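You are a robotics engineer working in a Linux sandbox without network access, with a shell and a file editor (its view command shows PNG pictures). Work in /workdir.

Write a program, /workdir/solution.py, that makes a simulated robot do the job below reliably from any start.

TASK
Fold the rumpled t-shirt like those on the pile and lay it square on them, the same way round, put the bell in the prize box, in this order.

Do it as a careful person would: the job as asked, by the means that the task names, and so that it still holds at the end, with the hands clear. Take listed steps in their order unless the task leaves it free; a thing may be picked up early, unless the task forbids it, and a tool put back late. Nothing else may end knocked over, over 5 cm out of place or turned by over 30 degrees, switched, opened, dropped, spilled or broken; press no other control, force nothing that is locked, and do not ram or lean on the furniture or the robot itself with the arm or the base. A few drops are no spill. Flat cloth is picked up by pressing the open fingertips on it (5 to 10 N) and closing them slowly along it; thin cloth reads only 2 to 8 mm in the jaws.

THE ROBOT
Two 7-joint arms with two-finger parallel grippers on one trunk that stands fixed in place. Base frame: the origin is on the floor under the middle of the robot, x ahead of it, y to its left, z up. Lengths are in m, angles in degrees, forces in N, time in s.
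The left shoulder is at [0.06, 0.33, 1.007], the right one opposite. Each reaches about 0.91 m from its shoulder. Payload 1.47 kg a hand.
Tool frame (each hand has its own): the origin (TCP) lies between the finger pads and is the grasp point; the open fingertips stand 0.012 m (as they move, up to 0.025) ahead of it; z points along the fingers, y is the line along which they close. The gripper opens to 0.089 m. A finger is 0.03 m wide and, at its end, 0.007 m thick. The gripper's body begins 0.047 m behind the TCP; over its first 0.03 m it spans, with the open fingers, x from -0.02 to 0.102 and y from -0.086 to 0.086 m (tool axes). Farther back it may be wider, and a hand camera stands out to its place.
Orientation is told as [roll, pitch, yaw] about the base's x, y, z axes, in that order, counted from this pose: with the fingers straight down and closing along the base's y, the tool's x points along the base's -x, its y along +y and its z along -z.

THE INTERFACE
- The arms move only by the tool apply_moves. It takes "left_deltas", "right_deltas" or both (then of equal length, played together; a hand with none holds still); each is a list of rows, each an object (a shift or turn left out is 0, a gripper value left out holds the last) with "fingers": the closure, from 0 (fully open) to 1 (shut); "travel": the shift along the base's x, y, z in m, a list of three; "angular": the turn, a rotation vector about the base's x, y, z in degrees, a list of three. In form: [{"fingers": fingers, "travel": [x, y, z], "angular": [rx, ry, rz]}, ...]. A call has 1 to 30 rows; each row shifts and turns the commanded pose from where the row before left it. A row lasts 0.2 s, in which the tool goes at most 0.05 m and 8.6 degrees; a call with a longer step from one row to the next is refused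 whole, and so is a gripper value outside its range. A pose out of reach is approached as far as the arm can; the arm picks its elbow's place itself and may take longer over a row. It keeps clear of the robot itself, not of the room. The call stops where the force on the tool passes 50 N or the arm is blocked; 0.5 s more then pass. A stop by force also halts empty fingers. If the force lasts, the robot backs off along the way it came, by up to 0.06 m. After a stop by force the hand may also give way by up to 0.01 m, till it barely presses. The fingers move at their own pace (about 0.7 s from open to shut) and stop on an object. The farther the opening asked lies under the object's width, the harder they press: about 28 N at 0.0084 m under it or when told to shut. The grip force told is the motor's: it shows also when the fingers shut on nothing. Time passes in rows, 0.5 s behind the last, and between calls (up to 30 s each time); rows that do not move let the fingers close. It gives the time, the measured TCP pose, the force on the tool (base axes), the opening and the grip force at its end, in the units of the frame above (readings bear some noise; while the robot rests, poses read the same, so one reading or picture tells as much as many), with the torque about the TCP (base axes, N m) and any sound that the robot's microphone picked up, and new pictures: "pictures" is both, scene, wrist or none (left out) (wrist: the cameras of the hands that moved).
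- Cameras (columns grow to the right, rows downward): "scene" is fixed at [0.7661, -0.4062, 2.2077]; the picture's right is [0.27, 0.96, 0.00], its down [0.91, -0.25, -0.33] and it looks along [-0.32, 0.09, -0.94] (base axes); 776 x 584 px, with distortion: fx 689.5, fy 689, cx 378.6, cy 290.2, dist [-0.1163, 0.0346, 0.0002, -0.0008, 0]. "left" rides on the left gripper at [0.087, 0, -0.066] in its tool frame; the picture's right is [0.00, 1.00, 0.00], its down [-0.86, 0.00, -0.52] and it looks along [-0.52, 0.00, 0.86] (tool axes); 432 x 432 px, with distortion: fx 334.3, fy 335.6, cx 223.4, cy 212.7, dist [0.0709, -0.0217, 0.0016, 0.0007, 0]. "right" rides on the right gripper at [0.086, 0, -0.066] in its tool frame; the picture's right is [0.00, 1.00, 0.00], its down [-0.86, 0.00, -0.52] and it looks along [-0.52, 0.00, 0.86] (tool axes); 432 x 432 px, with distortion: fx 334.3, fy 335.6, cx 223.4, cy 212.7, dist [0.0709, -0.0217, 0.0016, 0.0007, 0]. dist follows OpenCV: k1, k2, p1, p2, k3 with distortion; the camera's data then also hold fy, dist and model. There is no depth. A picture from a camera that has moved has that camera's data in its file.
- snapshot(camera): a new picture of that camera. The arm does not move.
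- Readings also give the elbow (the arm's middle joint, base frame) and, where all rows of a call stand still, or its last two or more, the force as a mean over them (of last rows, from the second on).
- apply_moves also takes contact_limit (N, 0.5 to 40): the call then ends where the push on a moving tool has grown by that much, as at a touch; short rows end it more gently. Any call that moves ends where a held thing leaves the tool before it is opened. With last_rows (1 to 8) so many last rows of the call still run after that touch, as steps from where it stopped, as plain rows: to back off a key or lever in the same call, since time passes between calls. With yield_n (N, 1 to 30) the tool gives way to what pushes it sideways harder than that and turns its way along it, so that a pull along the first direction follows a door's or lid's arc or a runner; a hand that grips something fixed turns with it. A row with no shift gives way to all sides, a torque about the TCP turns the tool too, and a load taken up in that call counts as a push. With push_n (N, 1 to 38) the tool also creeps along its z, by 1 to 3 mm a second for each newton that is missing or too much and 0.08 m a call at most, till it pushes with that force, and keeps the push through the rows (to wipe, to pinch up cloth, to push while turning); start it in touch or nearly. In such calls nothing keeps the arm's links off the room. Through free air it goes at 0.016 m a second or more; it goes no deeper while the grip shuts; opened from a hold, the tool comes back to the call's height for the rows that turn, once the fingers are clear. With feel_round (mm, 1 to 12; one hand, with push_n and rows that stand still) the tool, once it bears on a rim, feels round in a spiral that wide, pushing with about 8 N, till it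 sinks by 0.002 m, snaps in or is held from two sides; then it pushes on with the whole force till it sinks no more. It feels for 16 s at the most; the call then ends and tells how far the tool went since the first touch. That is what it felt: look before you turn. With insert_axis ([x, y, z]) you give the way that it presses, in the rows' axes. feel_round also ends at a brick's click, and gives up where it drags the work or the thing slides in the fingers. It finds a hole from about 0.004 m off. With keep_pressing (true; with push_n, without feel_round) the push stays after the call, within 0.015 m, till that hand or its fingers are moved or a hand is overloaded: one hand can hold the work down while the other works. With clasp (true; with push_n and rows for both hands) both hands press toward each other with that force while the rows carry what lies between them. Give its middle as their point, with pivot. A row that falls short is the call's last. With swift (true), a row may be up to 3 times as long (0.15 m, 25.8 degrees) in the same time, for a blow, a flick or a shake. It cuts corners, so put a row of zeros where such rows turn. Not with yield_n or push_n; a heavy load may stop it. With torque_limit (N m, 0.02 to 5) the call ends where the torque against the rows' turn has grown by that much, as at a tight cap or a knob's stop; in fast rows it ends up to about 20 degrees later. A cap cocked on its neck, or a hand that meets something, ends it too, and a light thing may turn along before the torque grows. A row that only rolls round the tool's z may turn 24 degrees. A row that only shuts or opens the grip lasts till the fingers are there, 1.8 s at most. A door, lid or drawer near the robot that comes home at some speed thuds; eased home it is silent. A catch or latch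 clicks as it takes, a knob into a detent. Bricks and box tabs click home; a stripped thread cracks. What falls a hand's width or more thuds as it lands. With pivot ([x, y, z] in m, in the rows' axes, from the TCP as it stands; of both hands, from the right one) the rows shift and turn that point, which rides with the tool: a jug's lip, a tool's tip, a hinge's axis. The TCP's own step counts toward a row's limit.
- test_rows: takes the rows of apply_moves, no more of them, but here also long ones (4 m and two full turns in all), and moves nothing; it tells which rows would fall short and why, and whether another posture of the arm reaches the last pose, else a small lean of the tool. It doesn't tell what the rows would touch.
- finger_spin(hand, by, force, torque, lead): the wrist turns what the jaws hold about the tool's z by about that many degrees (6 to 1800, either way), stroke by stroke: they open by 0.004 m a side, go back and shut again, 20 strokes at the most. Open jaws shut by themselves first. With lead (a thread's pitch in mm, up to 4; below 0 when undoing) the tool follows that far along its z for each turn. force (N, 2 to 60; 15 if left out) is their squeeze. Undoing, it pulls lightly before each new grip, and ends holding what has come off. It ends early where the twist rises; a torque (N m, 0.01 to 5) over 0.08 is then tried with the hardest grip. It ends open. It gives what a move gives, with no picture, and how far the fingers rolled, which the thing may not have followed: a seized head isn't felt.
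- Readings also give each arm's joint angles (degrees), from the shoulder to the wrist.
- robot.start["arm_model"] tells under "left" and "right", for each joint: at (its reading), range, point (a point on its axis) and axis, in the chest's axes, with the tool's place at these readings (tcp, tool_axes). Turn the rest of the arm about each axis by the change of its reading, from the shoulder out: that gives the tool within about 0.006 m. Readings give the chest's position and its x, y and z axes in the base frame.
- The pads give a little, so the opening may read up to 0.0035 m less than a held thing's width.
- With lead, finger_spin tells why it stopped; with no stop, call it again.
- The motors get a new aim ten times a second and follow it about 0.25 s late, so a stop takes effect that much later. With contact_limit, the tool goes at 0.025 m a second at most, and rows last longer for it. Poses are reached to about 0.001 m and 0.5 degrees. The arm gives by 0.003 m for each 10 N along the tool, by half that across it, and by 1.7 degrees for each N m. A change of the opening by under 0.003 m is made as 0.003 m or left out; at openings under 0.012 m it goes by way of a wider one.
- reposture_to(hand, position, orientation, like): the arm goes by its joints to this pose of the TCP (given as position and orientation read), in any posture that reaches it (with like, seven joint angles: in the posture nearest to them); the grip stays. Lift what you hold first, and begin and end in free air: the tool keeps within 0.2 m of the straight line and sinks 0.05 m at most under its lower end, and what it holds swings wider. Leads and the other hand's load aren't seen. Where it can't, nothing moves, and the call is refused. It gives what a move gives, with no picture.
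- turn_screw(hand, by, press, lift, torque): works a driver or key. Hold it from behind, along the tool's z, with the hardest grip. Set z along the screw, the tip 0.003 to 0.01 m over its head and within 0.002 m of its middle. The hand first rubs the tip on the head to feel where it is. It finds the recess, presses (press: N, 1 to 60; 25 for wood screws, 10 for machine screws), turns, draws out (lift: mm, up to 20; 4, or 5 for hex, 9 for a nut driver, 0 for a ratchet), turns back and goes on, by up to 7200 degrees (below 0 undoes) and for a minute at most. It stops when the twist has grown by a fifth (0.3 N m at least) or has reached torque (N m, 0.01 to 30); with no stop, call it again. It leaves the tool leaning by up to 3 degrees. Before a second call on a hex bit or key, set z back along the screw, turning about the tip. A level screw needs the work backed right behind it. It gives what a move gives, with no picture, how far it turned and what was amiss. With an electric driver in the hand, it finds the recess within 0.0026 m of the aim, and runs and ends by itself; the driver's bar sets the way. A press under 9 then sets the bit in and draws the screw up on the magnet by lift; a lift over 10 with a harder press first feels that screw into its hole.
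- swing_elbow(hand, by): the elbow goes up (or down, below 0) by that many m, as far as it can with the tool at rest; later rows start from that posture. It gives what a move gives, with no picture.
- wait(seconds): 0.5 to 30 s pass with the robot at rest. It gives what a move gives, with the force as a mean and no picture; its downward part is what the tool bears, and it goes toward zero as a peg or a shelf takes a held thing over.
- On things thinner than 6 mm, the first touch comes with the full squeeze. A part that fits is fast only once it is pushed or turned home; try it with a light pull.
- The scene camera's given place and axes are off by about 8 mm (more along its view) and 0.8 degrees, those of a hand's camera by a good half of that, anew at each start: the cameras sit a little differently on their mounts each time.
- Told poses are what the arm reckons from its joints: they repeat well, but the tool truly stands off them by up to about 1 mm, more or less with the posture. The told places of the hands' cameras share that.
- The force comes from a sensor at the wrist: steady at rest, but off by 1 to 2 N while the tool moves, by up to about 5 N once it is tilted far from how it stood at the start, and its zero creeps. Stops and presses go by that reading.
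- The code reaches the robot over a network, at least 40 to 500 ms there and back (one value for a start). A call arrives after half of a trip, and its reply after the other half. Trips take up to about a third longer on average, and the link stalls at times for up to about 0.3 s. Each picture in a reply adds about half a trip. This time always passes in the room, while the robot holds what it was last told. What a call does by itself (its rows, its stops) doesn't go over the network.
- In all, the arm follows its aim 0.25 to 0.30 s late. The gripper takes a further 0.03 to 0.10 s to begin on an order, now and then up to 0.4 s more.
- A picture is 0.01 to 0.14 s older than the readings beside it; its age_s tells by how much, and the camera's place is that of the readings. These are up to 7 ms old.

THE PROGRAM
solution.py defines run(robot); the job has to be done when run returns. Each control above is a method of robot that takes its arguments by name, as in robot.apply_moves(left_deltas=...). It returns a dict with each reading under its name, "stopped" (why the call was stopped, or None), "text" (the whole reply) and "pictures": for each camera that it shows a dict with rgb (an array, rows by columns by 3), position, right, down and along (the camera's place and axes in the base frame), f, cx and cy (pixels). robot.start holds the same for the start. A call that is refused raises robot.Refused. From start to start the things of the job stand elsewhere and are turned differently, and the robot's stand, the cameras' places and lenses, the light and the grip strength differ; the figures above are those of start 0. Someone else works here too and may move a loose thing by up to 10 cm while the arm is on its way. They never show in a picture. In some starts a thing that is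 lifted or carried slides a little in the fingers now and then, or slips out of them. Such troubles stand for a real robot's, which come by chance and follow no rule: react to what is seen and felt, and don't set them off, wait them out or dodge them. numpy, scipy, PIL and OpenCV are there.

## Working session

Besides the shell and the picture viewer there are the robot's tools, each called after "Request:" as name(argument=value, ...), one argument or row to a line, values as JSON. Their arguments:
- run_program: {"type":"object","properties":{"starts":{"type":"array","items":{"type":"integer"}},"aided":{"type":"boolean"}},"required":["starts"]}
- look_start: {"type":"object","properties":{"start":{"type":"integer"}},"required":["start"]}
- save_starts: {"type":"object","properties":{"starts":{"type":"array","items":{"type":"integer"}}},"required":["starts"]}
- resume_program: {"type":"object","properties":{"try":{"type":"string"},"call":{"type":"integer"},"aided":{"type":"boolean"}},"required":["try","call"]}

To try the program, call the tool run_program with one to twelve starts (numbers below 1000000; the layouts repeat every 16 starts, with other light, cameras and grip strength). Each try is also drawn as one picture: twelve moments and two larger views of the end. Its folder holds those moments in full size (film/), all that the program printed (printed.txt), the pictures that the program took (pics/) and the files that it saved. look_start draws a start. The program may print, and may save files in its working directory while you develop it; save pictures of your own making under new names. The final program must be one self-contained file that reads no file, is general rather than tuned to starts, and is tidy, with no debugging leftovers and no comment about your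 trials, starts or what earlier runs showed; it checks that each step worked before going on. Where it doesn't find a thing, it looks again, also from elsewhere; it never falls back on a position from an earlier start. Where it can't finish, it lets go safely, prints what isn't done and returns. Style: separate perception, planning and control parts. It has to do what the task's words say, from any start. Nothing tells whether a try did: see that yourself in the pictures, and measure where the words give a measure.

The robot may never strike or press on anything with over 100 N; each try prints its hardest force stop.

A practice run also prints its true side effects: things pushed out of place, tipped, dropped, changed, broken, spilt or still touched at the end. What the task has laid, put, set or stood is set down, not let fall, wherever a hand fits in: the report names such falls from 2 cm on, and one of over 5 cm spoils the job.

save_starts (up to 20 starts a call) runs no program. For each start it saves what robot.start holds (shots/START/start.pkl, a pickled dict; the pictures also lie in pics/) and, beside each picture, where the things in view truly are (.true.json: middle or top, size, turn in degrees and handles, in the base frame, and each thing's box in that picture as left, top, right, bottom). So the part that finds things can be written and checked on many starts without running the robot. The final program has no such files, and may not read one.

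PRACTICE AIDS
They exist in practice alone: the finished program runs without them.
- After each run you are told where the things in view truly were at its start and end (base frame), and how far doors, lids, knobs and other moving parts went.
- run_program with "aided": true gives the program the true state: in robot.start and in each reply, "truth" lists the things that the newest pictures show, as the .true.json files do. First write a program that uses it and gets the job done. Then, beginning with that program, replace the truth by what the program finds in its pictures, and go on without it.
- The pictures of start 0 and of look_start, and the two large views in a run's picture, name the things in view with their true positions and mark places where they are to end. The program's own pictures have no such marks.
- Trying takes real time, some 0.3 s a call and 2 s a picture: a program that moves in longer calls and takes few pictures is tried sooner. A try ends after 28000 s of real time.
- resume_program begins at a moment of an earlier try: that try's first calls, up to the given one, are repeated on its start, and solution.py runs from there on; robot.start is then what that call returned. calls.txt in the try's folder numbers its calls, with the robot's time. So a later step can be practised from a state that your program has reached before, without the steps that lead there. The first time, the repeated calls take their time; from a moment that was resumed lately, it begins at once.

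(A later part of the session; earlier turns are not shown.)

```bash
cd /workdir/dev; cat src/4_ctrl.py
```

```text
# ----------------------------------------------------------------------------
# Control
# ----------------------------------------------------------------------------

# The longest shift and turn of a row.
SWIFT, BRISK, STEADY, GENTLE, CREEP = (0.1, 20.0), (0.045, 8.0), (0.032, 7.0), (0.022, 5.0), (0.008, 3.0)
NATURAL_JOINTS = [-60, -20, 0, 110, 0, 90, 0]
STILL = {"travel": [0.0, 0.0, 0.0]}


def closure(opening):
    return float(np.clip(1 - opening / FULL_OPENING, 0, 1))


def poses_between(hand, start, end, round_shoulder, count=24):
    """Closely spaced poses within reach, on a straight line or on an arc that keeps off the shoulder."""
    poses = np.linspace(start, end, count)
    if round_shoulder:
        ends = np.array([start[:2], end[:2]]) - SHOULDER[hand][:2]
        radii, angles = np.linspace(*length(ends), count), np.linspace(*bearing(ends), count)
        poses[:, :2] = SHOULDER[hand][:2] + radii[:, None] * heading(angles)
    poses[1:], _ = tilted_into_reach(hand, poses[1:])
    return poses


def steps_along(poses):
    """The shifts of the TCP and the turns that lead from each pose to the next."""
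    axes = tool_axes(poses)
    turns = Rotation.from_matrix(axes[1:] @ axes[:-1].transpose(0, 2, 1))
    return np.diff(poses[:, :3] - TIP_AHEAD * axes[:, :, 2], axis=0), turns.as_rotvec(degrees=True)


def rows_through(tracks, pace, round_shoulder=False):
    """Rows that take the hands through their poses in step with each other."""
    rows = {hand: [] for hand in tracks}
    for leg in range(len(next(iter(tracks.values()))) - 1):
        fine = {hand: poses_between(hand, *track[leg:leg + 2], round_shoulder) for hand, track in tracks.items()}
        needed = np.max([length(steps) / longest for poses in fine.values()
                         for steps, longest in zip(steps_along(poses), pace)], axis=0)
        spent = np.r_[0, np.cumsum(needed + 1e-6)]
        marks = np.linspace(0, spent[-1], int(spent[-1]) + 2)
        for hand, poses in fine.items():
            shifts, turns = steps_along(vector(*(np.interp(marks, spent, column) for column in poses.T)))
            rows[hand] += [{"travel": s.tolist(), "angular": t.tolist()} for s, t in zip(shifts, turns)]
    return rows


class Arms:
    """Moves the hands by poses, and raises Trouble where a move does not arrive."""

    def __init__(self, robot):
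        self.robot = robot
        self.readings = robot.start

    def pose(self, hand):
        turned = Rotation.from_euler("xyz", self.readings[hand + "_orientation"], degrees=True)
        axes = turned.as_matrix() * [-1, 1, -1]
        tip = self.readings[hand + "_position"] + TIP_AHEAD * axes[:, 2]
        facing, roll, lean = Rotation.from_matrix(axes * [1, -1, -1]).as_euler("ZXY", degrees=True)
        wound = outward(hand, tip) + SIDE[hand] * self.readings[hand + "_joint angles"][6]
        return make_pose(tip, wound + wrap(facing - wound), -lean, roll)

    def opening(self, hand):
        return self.readings[hand + "_width"]

    def call(self, name, **arguments):
        try:
            self.readings = getattr(self.robot, name)(**arguments)
        except self.robot.Refused as refusal:
            raise Trouble(f"a move was refused ({refusal})") from refusal
        return self.readings["stopped"]

    def play(self, rows, **options):
        """Play any number of rows; returns why they were stopped, or None."""
        for first in range(0, len(next(iter(rows.values()))), 30):
            deltas = {hand + "_deltas": part[first:first + 30] for hand, part in rows.items()}
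            stopped = self.call("apply_moves", **deltas, **options)
            if stopped:
                return stopped
        return None

    def rows(self, tracks, pace):
        return rows_through({hand: [self.pose(hand), *track] for hand, track in tracks.items()},
                            pace, round_shoulder=pace is SWIFT)

    def move(self, tracks, pace, opening=None, rest=0):
        rows = {hand: part + [STILL] * rest for hand, part in self.rows(tracks, pace).items()}
        if opening is not None:
            for part in rows.values():
                part[0]["fingers"] = closure(opening)
        stopped = self.play(rows, **({"swift": True} if pace is SWIFT else {}))
        if stopped:
            raise Trouble(f"a move was stopped ({stopped})")
        for hand, track in tracks.items():
            if length(self.pose(hand)[:3] - track[-1][:3]) > 0.015:
                raise Trouble(f"the {hand} hand fell short of its aim")

    def feel(self, targets, force):
        """Move slowly until the push has grown by the force; returns whether it has."""
        rows = self.rows({hand: [pose] for hand, pose in targets.items()}, (0.005, 3.0))
        return bool(self.play(rows, contact_limit=force))

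    def set_opening(self, hands, opening):
        self.play({hand: [{"fingers": closure(opening)}] for hand in hands})

    def travel(self, targets, opening=None):
        """Go to poses through free air, above all that stands on the table."""
        self.move({hand: [raised(self.pose(hand)), raised(pose)] for hand, pose in targets.items()},
                  SWIFT, opening)

    def park(self, hands=HANDS):
        away = {hand: park_pose(hand) for hand in hands if not self.is_parked(hand)}
        try:
            if away:
                self.travel(away)
        except Trouble as trouble:
            print(f"Withdrawing the arms joint by joint: {trouble}.")
        for hand in away:
            if abs(self.readings[hand + "_joint angles"][2]) > 20 or not self.is_parked(hand):
                self.reposture(hand, away[hand])
        if not all(map(self.is_parked, away)):
            raise Trouble("an arm could not be withdrawn")

    def is_parked(self, hand):
        return length(self.pose(hand)[:3] - park_pose(hand)[:3]) < 0.02

    def make_way(self, hand):
        self.park([other for other in HANDS if other != hand])

    def reposture(self, hand, pose):
        """Go to a pose by the joints, with the elbow upright."""
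        axes = tool_axes(pose)
        try:
            self.call("reposture_to", hand=hand, position=(pose[:3] - TIP_AHEAD * axes[:, 2]).tolist(),
                      orientation=Rotation.from_matrix(axes * [-1, 1, -1]).as_euler("xyz", degrees=True).tolist(),
                      like=NATURAL_JOINTS)
        except Trouble as trouble:
            print(f"The {hand} arm keeps its posture: {trouble}.")

    def picture(self, camera):
        return self.robot.snapshot(camera=camera)["pictures"][camera]


def shifted(pose, xy=(0.0, 0.0), up=0.0, along_fingers=0.0):
    return np.r_[pose[:3] + [*xy, up] + along_fingers * tool_axes(pose)[:, 2], pose[3:]]


def check_cloth_held(arms, hands):
    for hand in hands:
        if arms.opening(hand) < 0.001:
            raise Trouble(f"the {hand} hand holds no cloth")


def pinch(arms, poses, opening, draw):
    """Press the open fingertips on the cloth and shut them, drawing the hands aside meanwhile."""
    touching = {hand: shifted(pose, up=0.015 * abs(np.sin(np.radians(pose[4]))), along_fingers=tip_setback(opening))
                for hand, pose in poses.items()}
    arms.travel({hand: shifted(pose, along_fingers=-0.05) for hand, pose in touching.items()}, opening)
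    arms.move({hand: [shifted(pose, along_fingers=gap) for gap in (-0.05, -0.012)]
               for hand, pose in touching.items()}, BRISK)
    shutting = [{"travel": [draw[0] / 5, draw[1] / 5, 0.0], "angular": [0.0, 0.0, 0.1 * (-1) ** i],
                 "fingers": closure(opening * (4 - i) / 5)} for i in range(5)]
    arms.play({hand: [STILL] * 4 + shutting + [STILL] for hand in poses}, push_n=7)
    check_cloth_held(arms, poses)


def pull_taut(arms, tracks):
    """Part the hands until the cloth between them pulls; returns the tracks, widened to match."""
    def widened(poses, by):
        apart = unit(poses["left"][:2] - poses["right"][:2])
        return {hand: shifted(poses[hand], SIDE[hand] * by / 2 * apart) for hand in HANDS}

    def span():
        return length(arms.pose("left")[:3] - arms.pose("right")[:3])

    before = span()
    arms.feel(widened({hand: arms.pose(hand) for hand in HANDS}, 0.1), 2.0)
    steps = [widened(dict(zip(tracks, poses)), span() - before - 0.01) for poses in zip(*tracks.values())]
    return {hand: [step[hand] for step in steps] for hand in tracks}


def lift_and_lay(arms, hold, opening, taut=False, draw=(0.0, 0.0), pace=STEADY):
    """Carry out a hold: pinch, lift, lay down, and let go with a stroke that flattens the pleat.

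    Once the cloth is on its way, it is laid down as planned even if a hand loses it.
    """
    def part(steps):
        return {hand: track[steps] for hand, track in hold.tracks.items()}

    pinch(arms, part(0), opening, draw)
    arms.move(part(slice(1, 2)), STEADY)
    check_cloth_held(arms, hold.tracks)
    if len(next(iter(hold.tracks.values()))) > 4:
        arms.move(part(slice(2, -2)), STEADY, rest=2)
    down = pull_taut(arms, part(slice(-2, None))) if taut else part(slice(-2, None))
    arms.move(down, pace)
    check_cloth_held(arms, down)
    arms.set_opening(down, 0.028)
    arms.move({hand: [shifted(end, 0.04 * unit(end[:2] - before[:2]), 0.017)]
               for hand, (before, end) in down.items()}, GENTLE)
    arms.park(list(down))


def let_go(arms):
    """Lower whatever the hands hold until it lies, then open and withdraw them."""
    holding = [hand for hand in HANDS if arms.readings[hand + "_gripper_force"] > 5 and arms.opening(hand) > 0.001]
    try:
        if holding:
            poses = {hand: arms.pose(hand) for hand in holding}
            for z, options in ((PILE_Z + 0.05, {}), (TABLE_Z + 0.012, {"contact_limit": 4})):
                lowered = {hand: [shifted(pose, up=min(z - pose[2], 0))] for hand, pose in poses.items()}
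                arms.play(arms.rows(lowered, STEADY), **options)
        arms.set_opening(HANDS, 0.06)
        arms.park()
    except Trouble as trouble:
        print(f"While letting go: {trouble}.")


def slide_board(arms, pile, shift):
    hand, poses = plan_slide(pile, shift)
    arms.travel({hand: poses[0]}, FULL_OPENING)
    arms.move({hand: [shifted(poses[0], up=0.03)]}, STEADY)
    if arms.feel({hand: poses[0]}, 8):
        raise Trouble("the fingers met something beside the pile's board")
    arms.move({hand: poses[1:]}, CREEP)


def pick_up(arms, hand, grasp):
    arms.travel({hand: grasp})
    arms.move({hand: [shifted(grasp, up=0.035)]}, STEADY, opening=0.076)
    arms.feel({hand: grasp}, 5)
    if arms.pose(hand)[2] > grasp[2] + 0.02:
        raise Trouble("the fingers came down on something beside the bell")
    arms.play({hand: [{"fingers": closure(opening)} for opening in (0.058, 0.05, 0.044, 0.02)]})
    if not 0.03 < arms.opening(hand) < 0.058:
        raise Trouble("the bell is not between the fingers")


def set_down(arms, hand, place):
    """Carry the bell just over the rim, and lower it until it stands."""
    over_rim = [shifted(pose, up=RIM_Z + 0.016 - pose[2]) for pose in (arms.pose(hand), place)]
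    arms.move({hand: over_rim}, GENTLE)
    if arms.opening(hand) < 0.03:
        raise Trouble("the bell slipped out")
    arms.feel({hand: place}, 3)
    if arms.pose(hand)[2] > RIM_Z - 0.005:
        raise Trouble("the bell came down on the rim or on something in the box")
    arms.set_opening([hand], arms.opening(hand) + 0.014)
    arms.move({hand: [shifted(over_rim[1], up=0.03)]}, GENTLE)
```

```bash
cd /workdir/dev; cat src/5_task.py src/9_dev.py; cat mk.sh ed.py lib.py
```

```text
# ----------------------------------------------------------------------------
# The job
# ----------------------------------------------------------------------------

LOOKOUTS = np.array([(0.55, -0.3), (0.5, -0.7), (0.6, 0.15), (0.6, 0.6), (0.3, -0.1), (0.3, -0.6)])
AWKWARD = 4.0                        # cost of a side fold at which the shirt is laid handier first
MOST_SHIRT_STEPS = 40
MOST_BELL_TRIES = 6


class Job:
    """Looks, chooses a step, has it carried out, and looks again."""

    def __init__(self, robot):
        self.arms = Arms(robot)
        self.camera_errors = {hand: np.zeros(2) for hand in HANDS}
        self.clear = np.zeros(GRID_SHAPE, bool)
        self.pile = self.shirt_place = self.released = None
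        self.pile_shift = 0.0
        self.done = []

    def view(self, camera, z):
        """A new picture of a camera; it also renews the map of where the table is clear."""
        view = TopView(self.arms.picture(camera), z, camera in HANDS, self.camera_errors.get(camera, (0, 0)))
        clear = view.table()
        for mask in view.garments():
            clear |= grown(mask, 0.012)
        renewed = view.seen if camera in HANDS or not self.clear.any() else False
        self.clear = np.where(renewed, clear, self.clear)
        return view

    def look(self, place, z=TABLE_Z + 0.008, height=0.6, turn=0.0, hand=None):
        hand = hand or nearer_hand(place)
        self.arms.make_way(hand)
        self.arms.travel({hand: look_pose(hand, place, height, turn)}, FULL_OPENING)
        return self.view(hand, z)

    def search(self, name, spot, z):
        """What spot finds in the scene camera's picture, or else from one lookout after another."""
        self.arms.park()
        found = spot(self.view("scene", z))
        for place in LOOKOUTS:
            if found is None:
                found = spot(self.look(place, z))
        if found is None:
            raise Trouble(f"the {name} is nowhere to be seen")
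        return found

    def calibrate(self, hand, place):
        views = [self.look(place, turn=turn, hand=hand) for turn in (40 * SIDE[hand], -40 * SIDE[hand])]
        self.camera_errors[hand] += camera_error(views, place)

    def survey(self):
        place = self.search("pile", spot_pile, TABLE_Z + 0.02)
        hand = nearer_hand(place)
        self.calibrate(hand, place)
        self.pile = find_pile(self.view(hand, TABLE_Z), place)
        self.shirt_place = self.search("t-shirt", lambda view: spot_shirt(view, self.pile), TABLE_Z + 0.02)
        self.calibrate(HANDS[hand == "left"], self.shirt_place)
        print("   pile", self.pile)  # DEV
        return True

    def free_table(self):
        board = cell_mask(self.pile.board.to_world(rectangle(self.pile.board_size)))
        return ~opened(~self.clear | board, 0.007)

    def room(self):
        return signed_depth(self.free_table())

    def look_at_shirt(self):
        """The shirt on the table, or None if it is on the pile."""
        for height in (0.64, 0.7):
            view = self.look(self.shirt_place, height=height)
            if loose_garment(view, self.pile) is None:
                if self.done[-1:] in (["stack"], ["off the pile"]):
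                    return None
                view = self.look(self.search("t-shirt", lambda v: spot_shirt(v, self.pile), view.z), height=height)
            mask = loose_garment(view, self.pile)
            if mask is None:
                raise Trouble("the t-shirt is not where it seemed to be")
            shirt = Shirt(view, mask)
            self.shirt_place = shirt.middle
            if shirt.whole:
                break
        return shirt

    def look_at_pile(self, shift=0.0):
        place = self.pile.frame.origin + (0, shift)
        self.pile = find_pile(self.look(place), place)
        print("   pile", self.pile)  # DEV

    def carry_out(self, step, hold, opening, **options):
        if len(hold.tracks) == 1:
            self.arms.make_way(*hold.tracks)
        else:
            self.arms.park()
        print("   hold", step, round(float(hold.cost), 2), {h: np.round(t[[0, -3, -1]], 2).tolist() for h, t in hold.tracks.items()})  # DEV
        self.done.append(step)
        tracks = np.array(list(hold.tracks.values()))[..., :2]
        self.released = tracks[:, -1]
        lift_and_lay(self.arms, hold, opening, **options)
        self.shirt_place = tracks[:, [-3, -1, -1]].mean(axis=(0, 1))

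    def spread(self, step, shirt):
        if step == "by one end":
            tip = shirt.farthest_from(self.released) if self.done else shirt.loose_end()
            grip = shirt.bite(shirt.bite(tip, 0.045), 0.025)
            self.carry_out(step, plan_by_one_end(grip, self.room()), 0.06, pace=BRISK)
        elif step in ("by two ends", "by the sleeves"):
            tips = shirt.corners(2) if step == "by two ends" else shirt.sleeve_tips()
            self.carry_out(step, plan_by_two_ends(shirt, tips, self.room()), 0.04, taut=True, pace=BRISK)
        else:
            plan = plan_by_hem if step == "by the hem" else plan_by_side
            self.carry_out(step, plan(shirt, self.room()), 0.04, taut=True, pace=BRISK)

    def fold_first_side(self, shirt):
        hold = cheapest(plan_first_crease(shirt, side, self.pile, self.free_table()) for side in (1, -1))
        print("   first side", {s: (d["site"].angle, np.round(d["costs"], 1).tolist()) for s, d in DEBUG.items()})  # DEV
        if hold.cost > AWKWARD and self.done[-1:] != ["by one side"]:
            self.spread("by one side", shirt)
        else:
            self.carry_out("first side", hold, 2 * PLEAT)

    def fold_second_side(self, shirt):
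        points = second_crease_grips(shirt)
        out = heading(bearing(points[1] - points[0]) - 90 * shirt.folded[0])
        hold = cheapest(plan_second_crease(dict(zip(hands, points[:, None])), out[None])
                        for hands in itertools.permutations(HANDS))
        self.carry_out("second side", hold, 2 * PLEAT, draw=-PLEAT * out)

    def slide_pile(self, shift):
        before = self.pile.board.origin
        self.arms.make_way(nearer_hand(before))
        slide_board(self.arms, self.pile, shift)
        self.look_at_pile(shift)
        self.pile_shift += self.pile.board.origin[1] - before[1]

    def slide_pile_home(self):
        """Returns whether the pile's board stands where it was found."""
        if abs(self.pile_shift) > 0.012:
            self.slide_pile(-self.pile_shift)
        return abs(self.pile_shift) <= 0.012

    def fold_onto_pile(self, shirt):
        """Returns whether the shirt then lies square on the pile."""
        self.look_at_pile()
        shift = plan_pile_shift(self.pile)
        if shift:
            self.slide_pile(shift)
        piles = Frame(self.pile.frame.origin[None], np.array([self.pile.frame.angle]))
        self.carry_out("stack", plan_half_fold(half_fold_grips(shirt), piles, self.pile.size)[0], 0.05, pace=GENTLE)
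        view = self.look(self.pile.frame.origin, PILE_Z + 0.012)
        return lies_square(view, self.pile)

    def advance_shirt(self):
        """Take the next step with the shirt; returns whether it is stacked."""
        shirt = self.look_at_shirt()
        if shirt is None:
            hold = plan_by_one_end(self.pile.frame.origin, self.room(), PILE_Z + 0.015)
            self.carry_out("off the pile", hold, 0.06)
            return False
        step = next_step(shirt, self.done)
        print("STEP", step, "match", round(shirt.match, 3), shirt.folded, shirt.face_up, shirt.whole, shirt.frame.origin.round(3), round(shirt.frame.angle), length(shirt.corners(3) - np.roll(shirt.corners(3), 1, 0)).round(3))  # DEV
        if len(self.done) >= DEV_STEPS and step not in ("stack", "second side"): return True  # DEV
        if step == "stack":
            return self.fold_onto_pile(shirt)
        if step != "by one end":
            self.slide_pile_home()
        if step == "second side":
            self.fold_second_side(shirt)
        elif step == "first side":
            self.fold_first_side(shirt)
        else:
            self.spread(step, shirt)
        return False

    def look_down(self, hand, pose, z):
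        """The view from an upright hand some way above a pose."""
        self.arms.make_way(hand)
        self.arms.travel({hand: pose}, FULL_OPENING)
        return self.view(hand, z)

    def aim_at_bell(self, hand, bell, table):
        """The grasp for the bell, from two looks on the way to it."""
        grasp = make_pose(at_height(bell, BELL_Z), outward(hand, bell))
        for _ in range(2):
            view = self.look_down(hand, grasp, BELL_Z)
            bell = find_bell(view, table)
            if bell is None:
                raise Trouble("the bell is not where it was")
            grasp = plan_bell_grasp(hand, view, bell)
            print("   bell", grasp.round(3))  # DEV
        return grasp

    def box_bell(self):
        """Returns whether the bell is seen in the box afterwards."""
        table = grown(hull_of(opened(self.clear, 0.03)), 0.03)
        place = self.search("prize box", find_box, RIM_Z)[0].origin
        hand = nearer_hand(place)
        over_box = make_pose(at_height(place, RIM_Z + 0.2), outward(hand, place))
        view = self.look_down(hand, over_box, RIM_Z)
        box = find_box(view)
        if box is None:
            raise Trouble("the prize box is not where it seemed to be")
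        inside = cell_mask(box[0].to_world(rectangle(box[1] - 0.03)))
        if find_bell(view.at(BELL_Z), inside) is not None:
            return True
        bell = self.search("bell", lambda other: find_bell(other, table), BELL_Z)
        pick_up(self.arms, hand, self.aim_at_bell(hand, bell, table))
        set_down(self.arms, hand, plan_box_place(hand, view, box))
        return find_bell(self.look_down(hand, over_box, BELL_Z), inside) is not None

    def keep_at(self, step, most):
        """Repeat a step until it reports success; returns whether it did."""
        for _ in range(most):
            try:
                if step():
                    return True
            except Trouble as trouble:
                print(f"Trying again: {trouble}.")
                let_go(self.arms)
        return False


DEV_STEPS = 7  # DEV


def run(robot):
    job = Job(robot)
    if not (job.keep_at(job.survey, 3) and job.keep_at(job.advance_shirt, MOST_SHIRT_STEPS)):
        print("Not done: the t-shirt does not lie folded on the pile.")
    if not job.keep_at(job.slide_pile_home, 4):
        print("Not done: the pile's board is not back in its place.")
    if not job.keep_at(job.box_bell, MOST_BELL_TRIES):
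        print("Not done: the bell is not in the prize box.")
    let_go(job.arms)
    job.arms.picture("scene")  # DEV


# ---- development only: logging wrapper
import time as _time, traceback as _tb, pickle as _pk, builtins as _bi


def print(*a):
    with open("log.txt", "a") as f:
        f.write(" ".join(str(x) for x in a) + "\n")


class _Logged:
    def __init__(self, robot):
        self._r, self.start, self.Refused, self.n = robot, robot.start, robot.Refused, 0
        self.truth = {}

    def __getattr__(self, name):
        def f(**kw):
            t = _time.time(); self.n += 1
            try:
                r = getattr(self._r, name)(**kw)
            except self.Refused as e:
                print(f"  [{self.n}] {name} REFUSED {e}"); raise
            who = ">".join(fr.name for fr in _tb.extract_stack()[-7:-1] if fr.name not in ("call", "play", "f", "run", "_run", "<module>"))
            if "left_position" in r and name != "snapshot":
                A = Arms(self); A.readings = r
                hs = [h for h in HANDS if h + "_deltas" in kw or kw.get("hand") == h] or HANDS
                print(f"  [{self.n}] {who} t={r['time_s']:.0f} rt={_time.time()-t:.0f}", *[f"| {h[0]} {np.round(A.pose(h)[:3],3).tolist()} {np.round(A.pose(h)[3:]).astype(int).tolist()} w={r[h+'_width']*1000:.1f} F={np.round(r[h+'_force'],1).tolist()} q={np.round(r[h+'_joint angles']).astype(int).tolist()}".replace(", ", ",") for h in hs], r.get("stopped") or "")
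            else:
                print(f"  [{self.n}] {name} {kw.get('camera','')}")
            for l in r["text"].split("\n"):
                if l and not l.startswith(("time_s", "left_", "right_", "chest", "stopped", "left joints", "right joints", "pictures", "taken", "every row")):
                    print("      >>", l[:260])
            for t in r.get("truth") or []:
                self.truth[t["name"]] = t
                if t["name"] == "yellow t-shirt" and name == "snapshot":
                    print("      TRUTH", {k: v for k, v in t.items() if k not in ("name", "box", "centre")})
            return r
        return f


_run = run


def run(robot):
    t = _time.time()
    try:
        _run(_Logged(robot))
    except Exception:
        print(_tb.format_exc()); _bi.print(_tb.format_exc()[-600:])
    print("END real", round(_time.time() - t))
#!/bin/bash
# mk.sh [extra files]: development build with the logging wrapper;  mk.sh final: the plain program
cd /workdir/dev/src
if [ "$1" = final ]; then cat [1-5]_*.py | grep -v "# DEV" > ../../solution.py; else cat [1-5]_*.py "$@" 9_dev.py > ../../solution.py; fi
python3 -m py_compile ../../solution.py; date
def sub(f,a,b):
    f='/workdir/dev/src/'+f; s=open(f).read(); assert s.count(a)==1,(f,a,s.count(a)); open(f,'w').write(s.replace(a,b))
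def between(f,a,b,new):
    f='/workdir/dev/src/'+f; s=open(f).read(); i=s.index(a); j=s.index(b,i) if b else len(s); open(f,'w').write(s[:i]+new+s[j:])
B,S,P,C,T='1_base.py','2_see.py','3_plan.py','4_ctrl.py','5_task.py'
import glob,sys,os
sys.path.insert(0,'/workdir/dev')
for _f in sorted(glob.glob('/workdir/dev/src/[1-5]_*.py')): exec(compile(open(_f).read(),_f,'exec'))
from util import *
def pics(d,cam): return sorted(f for f in glob.glob(f'{d}/pics/*_{cam}.png') if '/000_' not in f)
def img(v): return np.clip(v.rgb*110*v.seen[...,None],0,255).astype(np.uint8)
def px(xy): return tuple(int(round(a)) for a in ((np.asarray(xy)[:2]-GRID_ORIGIN)/CELL)[::-1])
def crop(im,c,h):
    x,y=px(c); n=int(h/CELL); im=np.pad(im,((n,n),(n,n),(0,0))); return im[y:y+2*n,x:x+2*n][::-1,::-1].copy()
def outline(im,m,col):
    cv2.drawContours(im,cv2.findContours(m.astype(np.uint8),cv2.RETR_LIST,cv2.CHAIN_APPROX_NONE)[0],-1,col,1); return im
def poly(im,p,col,closed=True): cv2.polylines(im,[np.array([px(q) for q in p])],closed,col,1); return im
def dot(im,p,col,r=2): cv2.circle(im,px(p),r,col,-1 if r<4 else 1); return im
def label(im,t): cv2.putText(im,t,(2,10),0,.35,(255,255,255),1); return im
np.set_printoptions(precision=3,suppress=True,linewidth=170)
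import re
def steps(run):
    """(start, picture file, step name) for every decision of a run"""
    for d in sorted(glob.glob(f'/workdir/runs/{run}_*'),key=lambda d:int(d.split('start')[1])):
        P=[f for f in sorted(glob.glob(d+'/pics/*.png'),key=lambda f:int(os.path.basename(f).split('_')[0])) if '/000_' not in f]; k=-1
        for l in open(d+'/log.txt'):
            if '] snapshot' in l: k+=1
            if l.startswith('STEP'): yield int(d.split('start')[1]),P[k],l
def shirt_of(f,l):
    v=TopView(load(f),TABLE_Z+.008); o=np.array(re.search(r'\[ *(\S+) +(\S+) *\] (\S+)',l).groups(),float); c=Frame(o[:2],o[2]).to_world((.24,0))
    return v,Shirt(v,min(v.garments(),key=lambda m:length(cell_places(m).mean(0)-c)))
```

```bash
cd /workdir/dev; cat plantest.py; cat exp/a.py exp/common.py exp/h2.py; cat rv.py pk.py; ls . exp ../runs | head -150
```

```text
exec(open('/workdir/dev/lib.py').read())
import time,copy
LAY={0:(.554,-.728,2),1:(.6,-.35,0),2:(.607,-.656,1),3:(.548,-.402,3),4:(.554,-.111,6),5:(.545,-.489,4),6:(.555,-.64,2),7:(.656,-.419,-1),8:(.6,-.55,0),9:(.555,-.314,5),10:(.647,-.306,3),11:(.547,-.365,4),12:(.601,-.248,0),13:(.646,-.409,4),14:(.651,-.323,3),15:(.604,-.245,1)}
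def fmt(H): return ' | '.join(h[0]+' '+' '.join(f'({t[k,0]:.2f},{t[k,1]:.2f};{t[k,3]:.0f},{t[k,4]:.0f},{t[k,5]:.0f})' for k in (0,len(t)-3,-1)) for h,t in sorted(H.tracks.items()))+f' c={H.cost:.2f}'
v=TopView(load('/workdir/runs/006_start3/pics/052_left.png'),TABLE_Z+.008); S=Shirt(v,v.garments()[0]); S0=S.frame
ims=[]; ALL={}
for i in map(int,sys.argv[2:] or LAY):
    x,y,a=LAY[i]; xf=x-.335
    B=Frame(np.array([x,y]),a); P=Pile(Frame(B.origin-[.006,.003],a),np.array([.238,.212]),B,np.array([.255,.243]))
    free=cell_mask(np.array([(xf,-1.1),(xf,y+.92),(xf+.8,y+.92),(xf+.8,-1.1)]))&~cell_mask(B.to_world(rectangle(P.board_size)))&~cell_mask(np.array([(xf,y-.1),(xf,y+.24),(xf+.17,y+.2),(xf+.17,y-.1)]))
    room=signed_depth(free); t=time.time()
    def put(fr):
        T=copy.copy(S); T.frame=fr; T.points=fr.to_world(S.local); T.ink=fr.to_world(S0.to_local(S.ink)); T.hem=fr.to_world(S0.to_local(S.hem)); return T
    def ends(H): return H.tracks['left'][-1,:2],H.tracks['right'][-1,:2]
    def crease(T):
        [plan_first_crease(T,sd,P,free) for sd in (1,-1)]; sd=min((1,-1),key=lambda k:DEBUG[k]['total']); DEBUG.update(DEBUG[sd])
        return f"th{wrap(T.frame.angle):.0f} sd{sd} {DEBUG['total']:.1f} ->{wrap(DEBUG['site'].angle):.0f} {np.round(DEBUG['costs'],1)}"
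    H1=plan_by_one_end(np.array([x+.13,y+.75]),room); tr,=H1.tracks.values(); e=tr[-1,:2]; d=unit(e-tr[-2,:2])
    class Z: bite=staticmethod(lambda p,s:p)
    H2=plan_by_two_ends(Z,[e,e-.45*d],room); l,r=ends(H2); F=Frame((l+r)/2,bearing(r-l)+90)
    T=put(Frame(F.to_world((-.35,0)),F.angle)); T.ink=T.ink[:0]
    H3=plan_by_hem(T,room); l,r=ends(H3); T=put(Frame((l+r)/2,bearing(r-l)-90)); t1=time.time()-t
    out=crease(T); HS=[H1,H2,H3]
    if DEBUG['total']>3:
        H4=plan_by_side(T,room); HS.append(H4); l,r=ends(H4); l0,r0=(T.frame.to_local(H4.tracks[h][0,:2]) for h in HANDS)
        ang=bearing(r-l)-bearing(r0-l0); T=put(Frame(Frame(l,ang).to_world(-l0),ang)); out+=' || '+crease(T)
    print(i,LAY[i][:2],'slid',DEBUG['slid'][1].round(2),f'dir{bearing(d):.0f},{F.angle:.0f}',np.array([H.cost for H in HS]).round(1),out,round(t1),round(time.time()-t))
    ALL[i]=[H.tracks for H in (*HS,*DEBUG['holds'])]
    if sys.argv[1]=='v':
        for H in (*HS,*DEBUG['holds']): print('    ',fmt(H))
    im=np.dstack([free*np.uint8(70)]*3)
    for H,c in ((H1,(255,0,0)),(H2,(0,255,0)),(H3,(90,90,255))):
        for tr in H.tracks.values(): poly(im,tr[2:],c,False); dot(im,tr[-1],c)
    poly(im,DEBUG['site'].to_world(rectangle((.48,.19))+[.24,0]),(255,255,0)); poly(im,B.to_world(rectangle(P.board_size))+DEBUG['slid'],(255,255,255))
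    ims.append(label(crop(im,(.62,0),.7)[130:-90],str(i)))
pickle.dump(ALL,open('/tmp/holds.pkl','wb'))
show(ims,4,260)

def run(robot):
    job = resumed(robot); arms = job.arms
    shirt = job.look_at_shirt(); arms.park()
    piles = Frame(job.pile.frame.origin[None], np.array([job.pile.frame.angle]))
    hold = plan_half_fold(half_fold_grips(shirt), piles, job.pile.size)[0]
    part = lambda s: {h: t[s] for h, t in hold.tracks.items()}
    F = Frame(np.mean([t[0, :2] for t in hold.tracks.values()], 0), shirt.frame.angle)
    pinch(arms, part(0), 0.05, (0, 0))
    def go(apart, lean):
        arms.move({h: [shifted(t[1], SIDE[h] * apart / 2 * heading(F.angle + 90)) + [0, 0, 0, 0, SIDE[h] * lean, 0]] for h, t in hold.tracks.items()}, STEADY, rest=1)
        note(arms, f"{apart} {lean}", F)
    for a, l in [(0.02, 25), (0.02, 12), (0.035, 12), (0.02, 0), (0, 0), (0, 25), (-0.02, 25), (0, 0)]: go(a, l)

def note(arms, tag, F=None, cam="scene"):
    t = [t for t in arms.robot.snapshot(camera=cam)["truth"] if t["name"] == "yellow t-shirt"]
    if not t: return print("NOTE", tag, "unseen")
    t = t[0]; c = np.array(t["corners"])[:, :2]; o = np.array(t["own_corners"])[:, :2]; n = np.array(t["neck"])[:2]
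    f = lambda p: " ".join(f"{a*1000:.0f},{b*1000:.0f}" for a, b in F.to_local(p))
    l = F.to_local(c); c = c[np.lexsort((l[:, 1], l[:, 0] > l[:, 0].mean()))]
    print("NOTE", tag, f"W {np.ptp(l[:,1])*1000:.0f} cor {f(c)} | hem {f(o[:2])} | slv {f(o[2:])} | neck {f(n[None])} top {t['top_z']}")

def resumed(robot):
    job = Job(robot); job.pile = Pile(frame=Frame(origin=np.array([ 0.605, -0.284]), angle=0.0), size=np.array([0.238, 0.216]), board=Frame(origin=np.array([ 0.61 , -0.282]), angle=0.0), board_size=np.array([0.25999994, 0.24799997]))
    job.camera_errors = {h: np.array(e) for h, e in {'right': [-0.0038, 0.0017], 'left': [0.0024, 0.0032]}.items()}; job.shirt_place = np.array([0.553, 0.106])
    job.view("scene", TABLE_Z + 0.02)
    return job

# rv.py RUN [h] [first] [starts...]: per start, the view on which each step was decided + short log
exec(open('/workdir/dev/lib.py').read())
import re
run=sys.argv[1]; h=int(sys.argv[2]) if len(sys.argv)>2 else 220; first=int(sys.argv[3]) if len(sys.argv)>3 else 1
rows=[]
for d in sorted(glob.glob(f'/workdir/runs/{run}_*'),key=lambda d:int(d.split('start')[1])):
    n=d.split('start')[1]
    if sys.argv[4:] and n not in sys.argv[4:]: continue
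    L=open(d+'/log.txt').read().split('\n')
    P=[f for f in sorted(glob.glob(d+'/pics/*.png')) if '/000_' not in f]; k=-1
    out=[]; F=[]
    for l in L:
        if '] snapshot' in l: k+=1
        if l.startswith(('STEP','VERDICT')):
            m=re.match(r'STEP (.*) match (\S+)',l); t=''.join(w[0] for w in m[1].split())+':'+m[2][1:4] if m else '<'+l[8:150]+'>'
            out.append(t); F.append((P[k],t[:9]))
        elif l and not l.startswith(' '):
            t='<'+l.replace('Trying again: ','')[:90]+'>'
            if t not in out[-3:]: out.append(t)
    T=re.findall(r' t=(\d+)',' '.join(L))
    print(n,f'(L{int(n)%16})',' '.join(out),'sim',T[-1])
    ims=[]
    for f,t in F[first:][:1900//h]:
        v=TopView(load(f),TABLE_Z+.008,'scene' not in f); g=v.garments()
        c=min((cell_places(m).mean(0) for m in g),key=lambda c:length(c-v.eye[:2]-[.07,0])) if g else v.eye[:2]
        ims.append(label(cv2.resize(crop(img(v),c,.34),(h,h),interpolation=cv2.INTER_AREA)[...,::-1].copy(),f's{n} '+os.path.basename(f)[:5]+' '+t))
    if ims: rows.append(np.hstack(ims))
W=max(r.shape[1] for r in rows); cv2.imwrite('/tmp/m.png',np.vstack([np.pad(r,((0,0),(0,W-r.shape[1]),(0,0))) for r in rows]))
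# pk.py RUN: strip and packet as the truth has them
exec(open('/workdir/dev/lib.py').read())
TOP={}
for i in range(16):
    for j in (i,i+16):
        try: TOP[i]=truth(j)['top']; break
        except Exception: pass
def desc(t,F=None):
    c=np.array(t['corners'])[:,:2]; o=np.array(t['own_corners'])[:,:2]; n=np.array(t['neck'])[:2]
    F=F or Frame(c.mean(0),bearing(n-c.mean(0)))
    f=lambda p:' '.join(f'{a*1000:.0f},{b*1000:.0f}' for a,b in F.to_local(p))
    l=F.to_local(c); c=c[np.lexsort((l[:,1],l[:,0]>0))]
    return f"cor {f(c)} | hem {f(o[:2])} | slv {f(o[2:])} | neck {f(n[None])} top {t['top_z']}"
if __name__=='__main__':
  for d in sorted(glob.glob(f'/workdir/runs/{sys.argv[1]}_*'),key=lambda d:int(d.split('start')[1])):
    n=int(d.split('start')[1]); t=None; P=None
    for l in open(d+'/log.txt'):
        if 'TRUTH' in l: t=eval(l[l.index('{'):])
        if l.startswith('   pile'): a=re.search(r'\[ *(\S+) *, *(\S+) *\]\), angle=(\S+?)\)',l); P=Frame(np.array([float(a[1]),float(a[2])]),float(a[3]))
        if l.startswith('STEP stack'): print(n,'strip ',desc(t))
        if l.startswith('VERDICT'): print(n,'packet',desc(t,P))
.:
base.py
e1.py
e2.py
e3.py
e4.py
e5.py
e6.py
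e7.py
e8.py
e9.py
ed.py
exp
fake.py
head.py
last.sh
lib.py
mk.sh
mont.py
ort.py
pk.py
plantest.py
prim.py
rv.py
src
util.py
vis.py

../runs:
002_start1
003_start3
004_start3
004_start5
004_start7
004_start8
005_start3
006_start3
007_start3
008_start3
009_start3
010_start3
011_start3
012_start0
013_start16
013_start17
013_start18
013_start19
013_start20
013_start23
013_start24
013_start27
013_start28
013_start29
013_start30
013_start31
014_start3
015_start0
015_start1
015_start10
015_start12
015_start2
015_start3
015_start4
015_start7
016_start0
016_start1
016_start10
016_start12
016_start13
016_start15
016_start2
016_start3
016_start4
016_start5
016_start7
016_start9
017_start2
018_start2

exp:
a.py
common.py
h2.py
```

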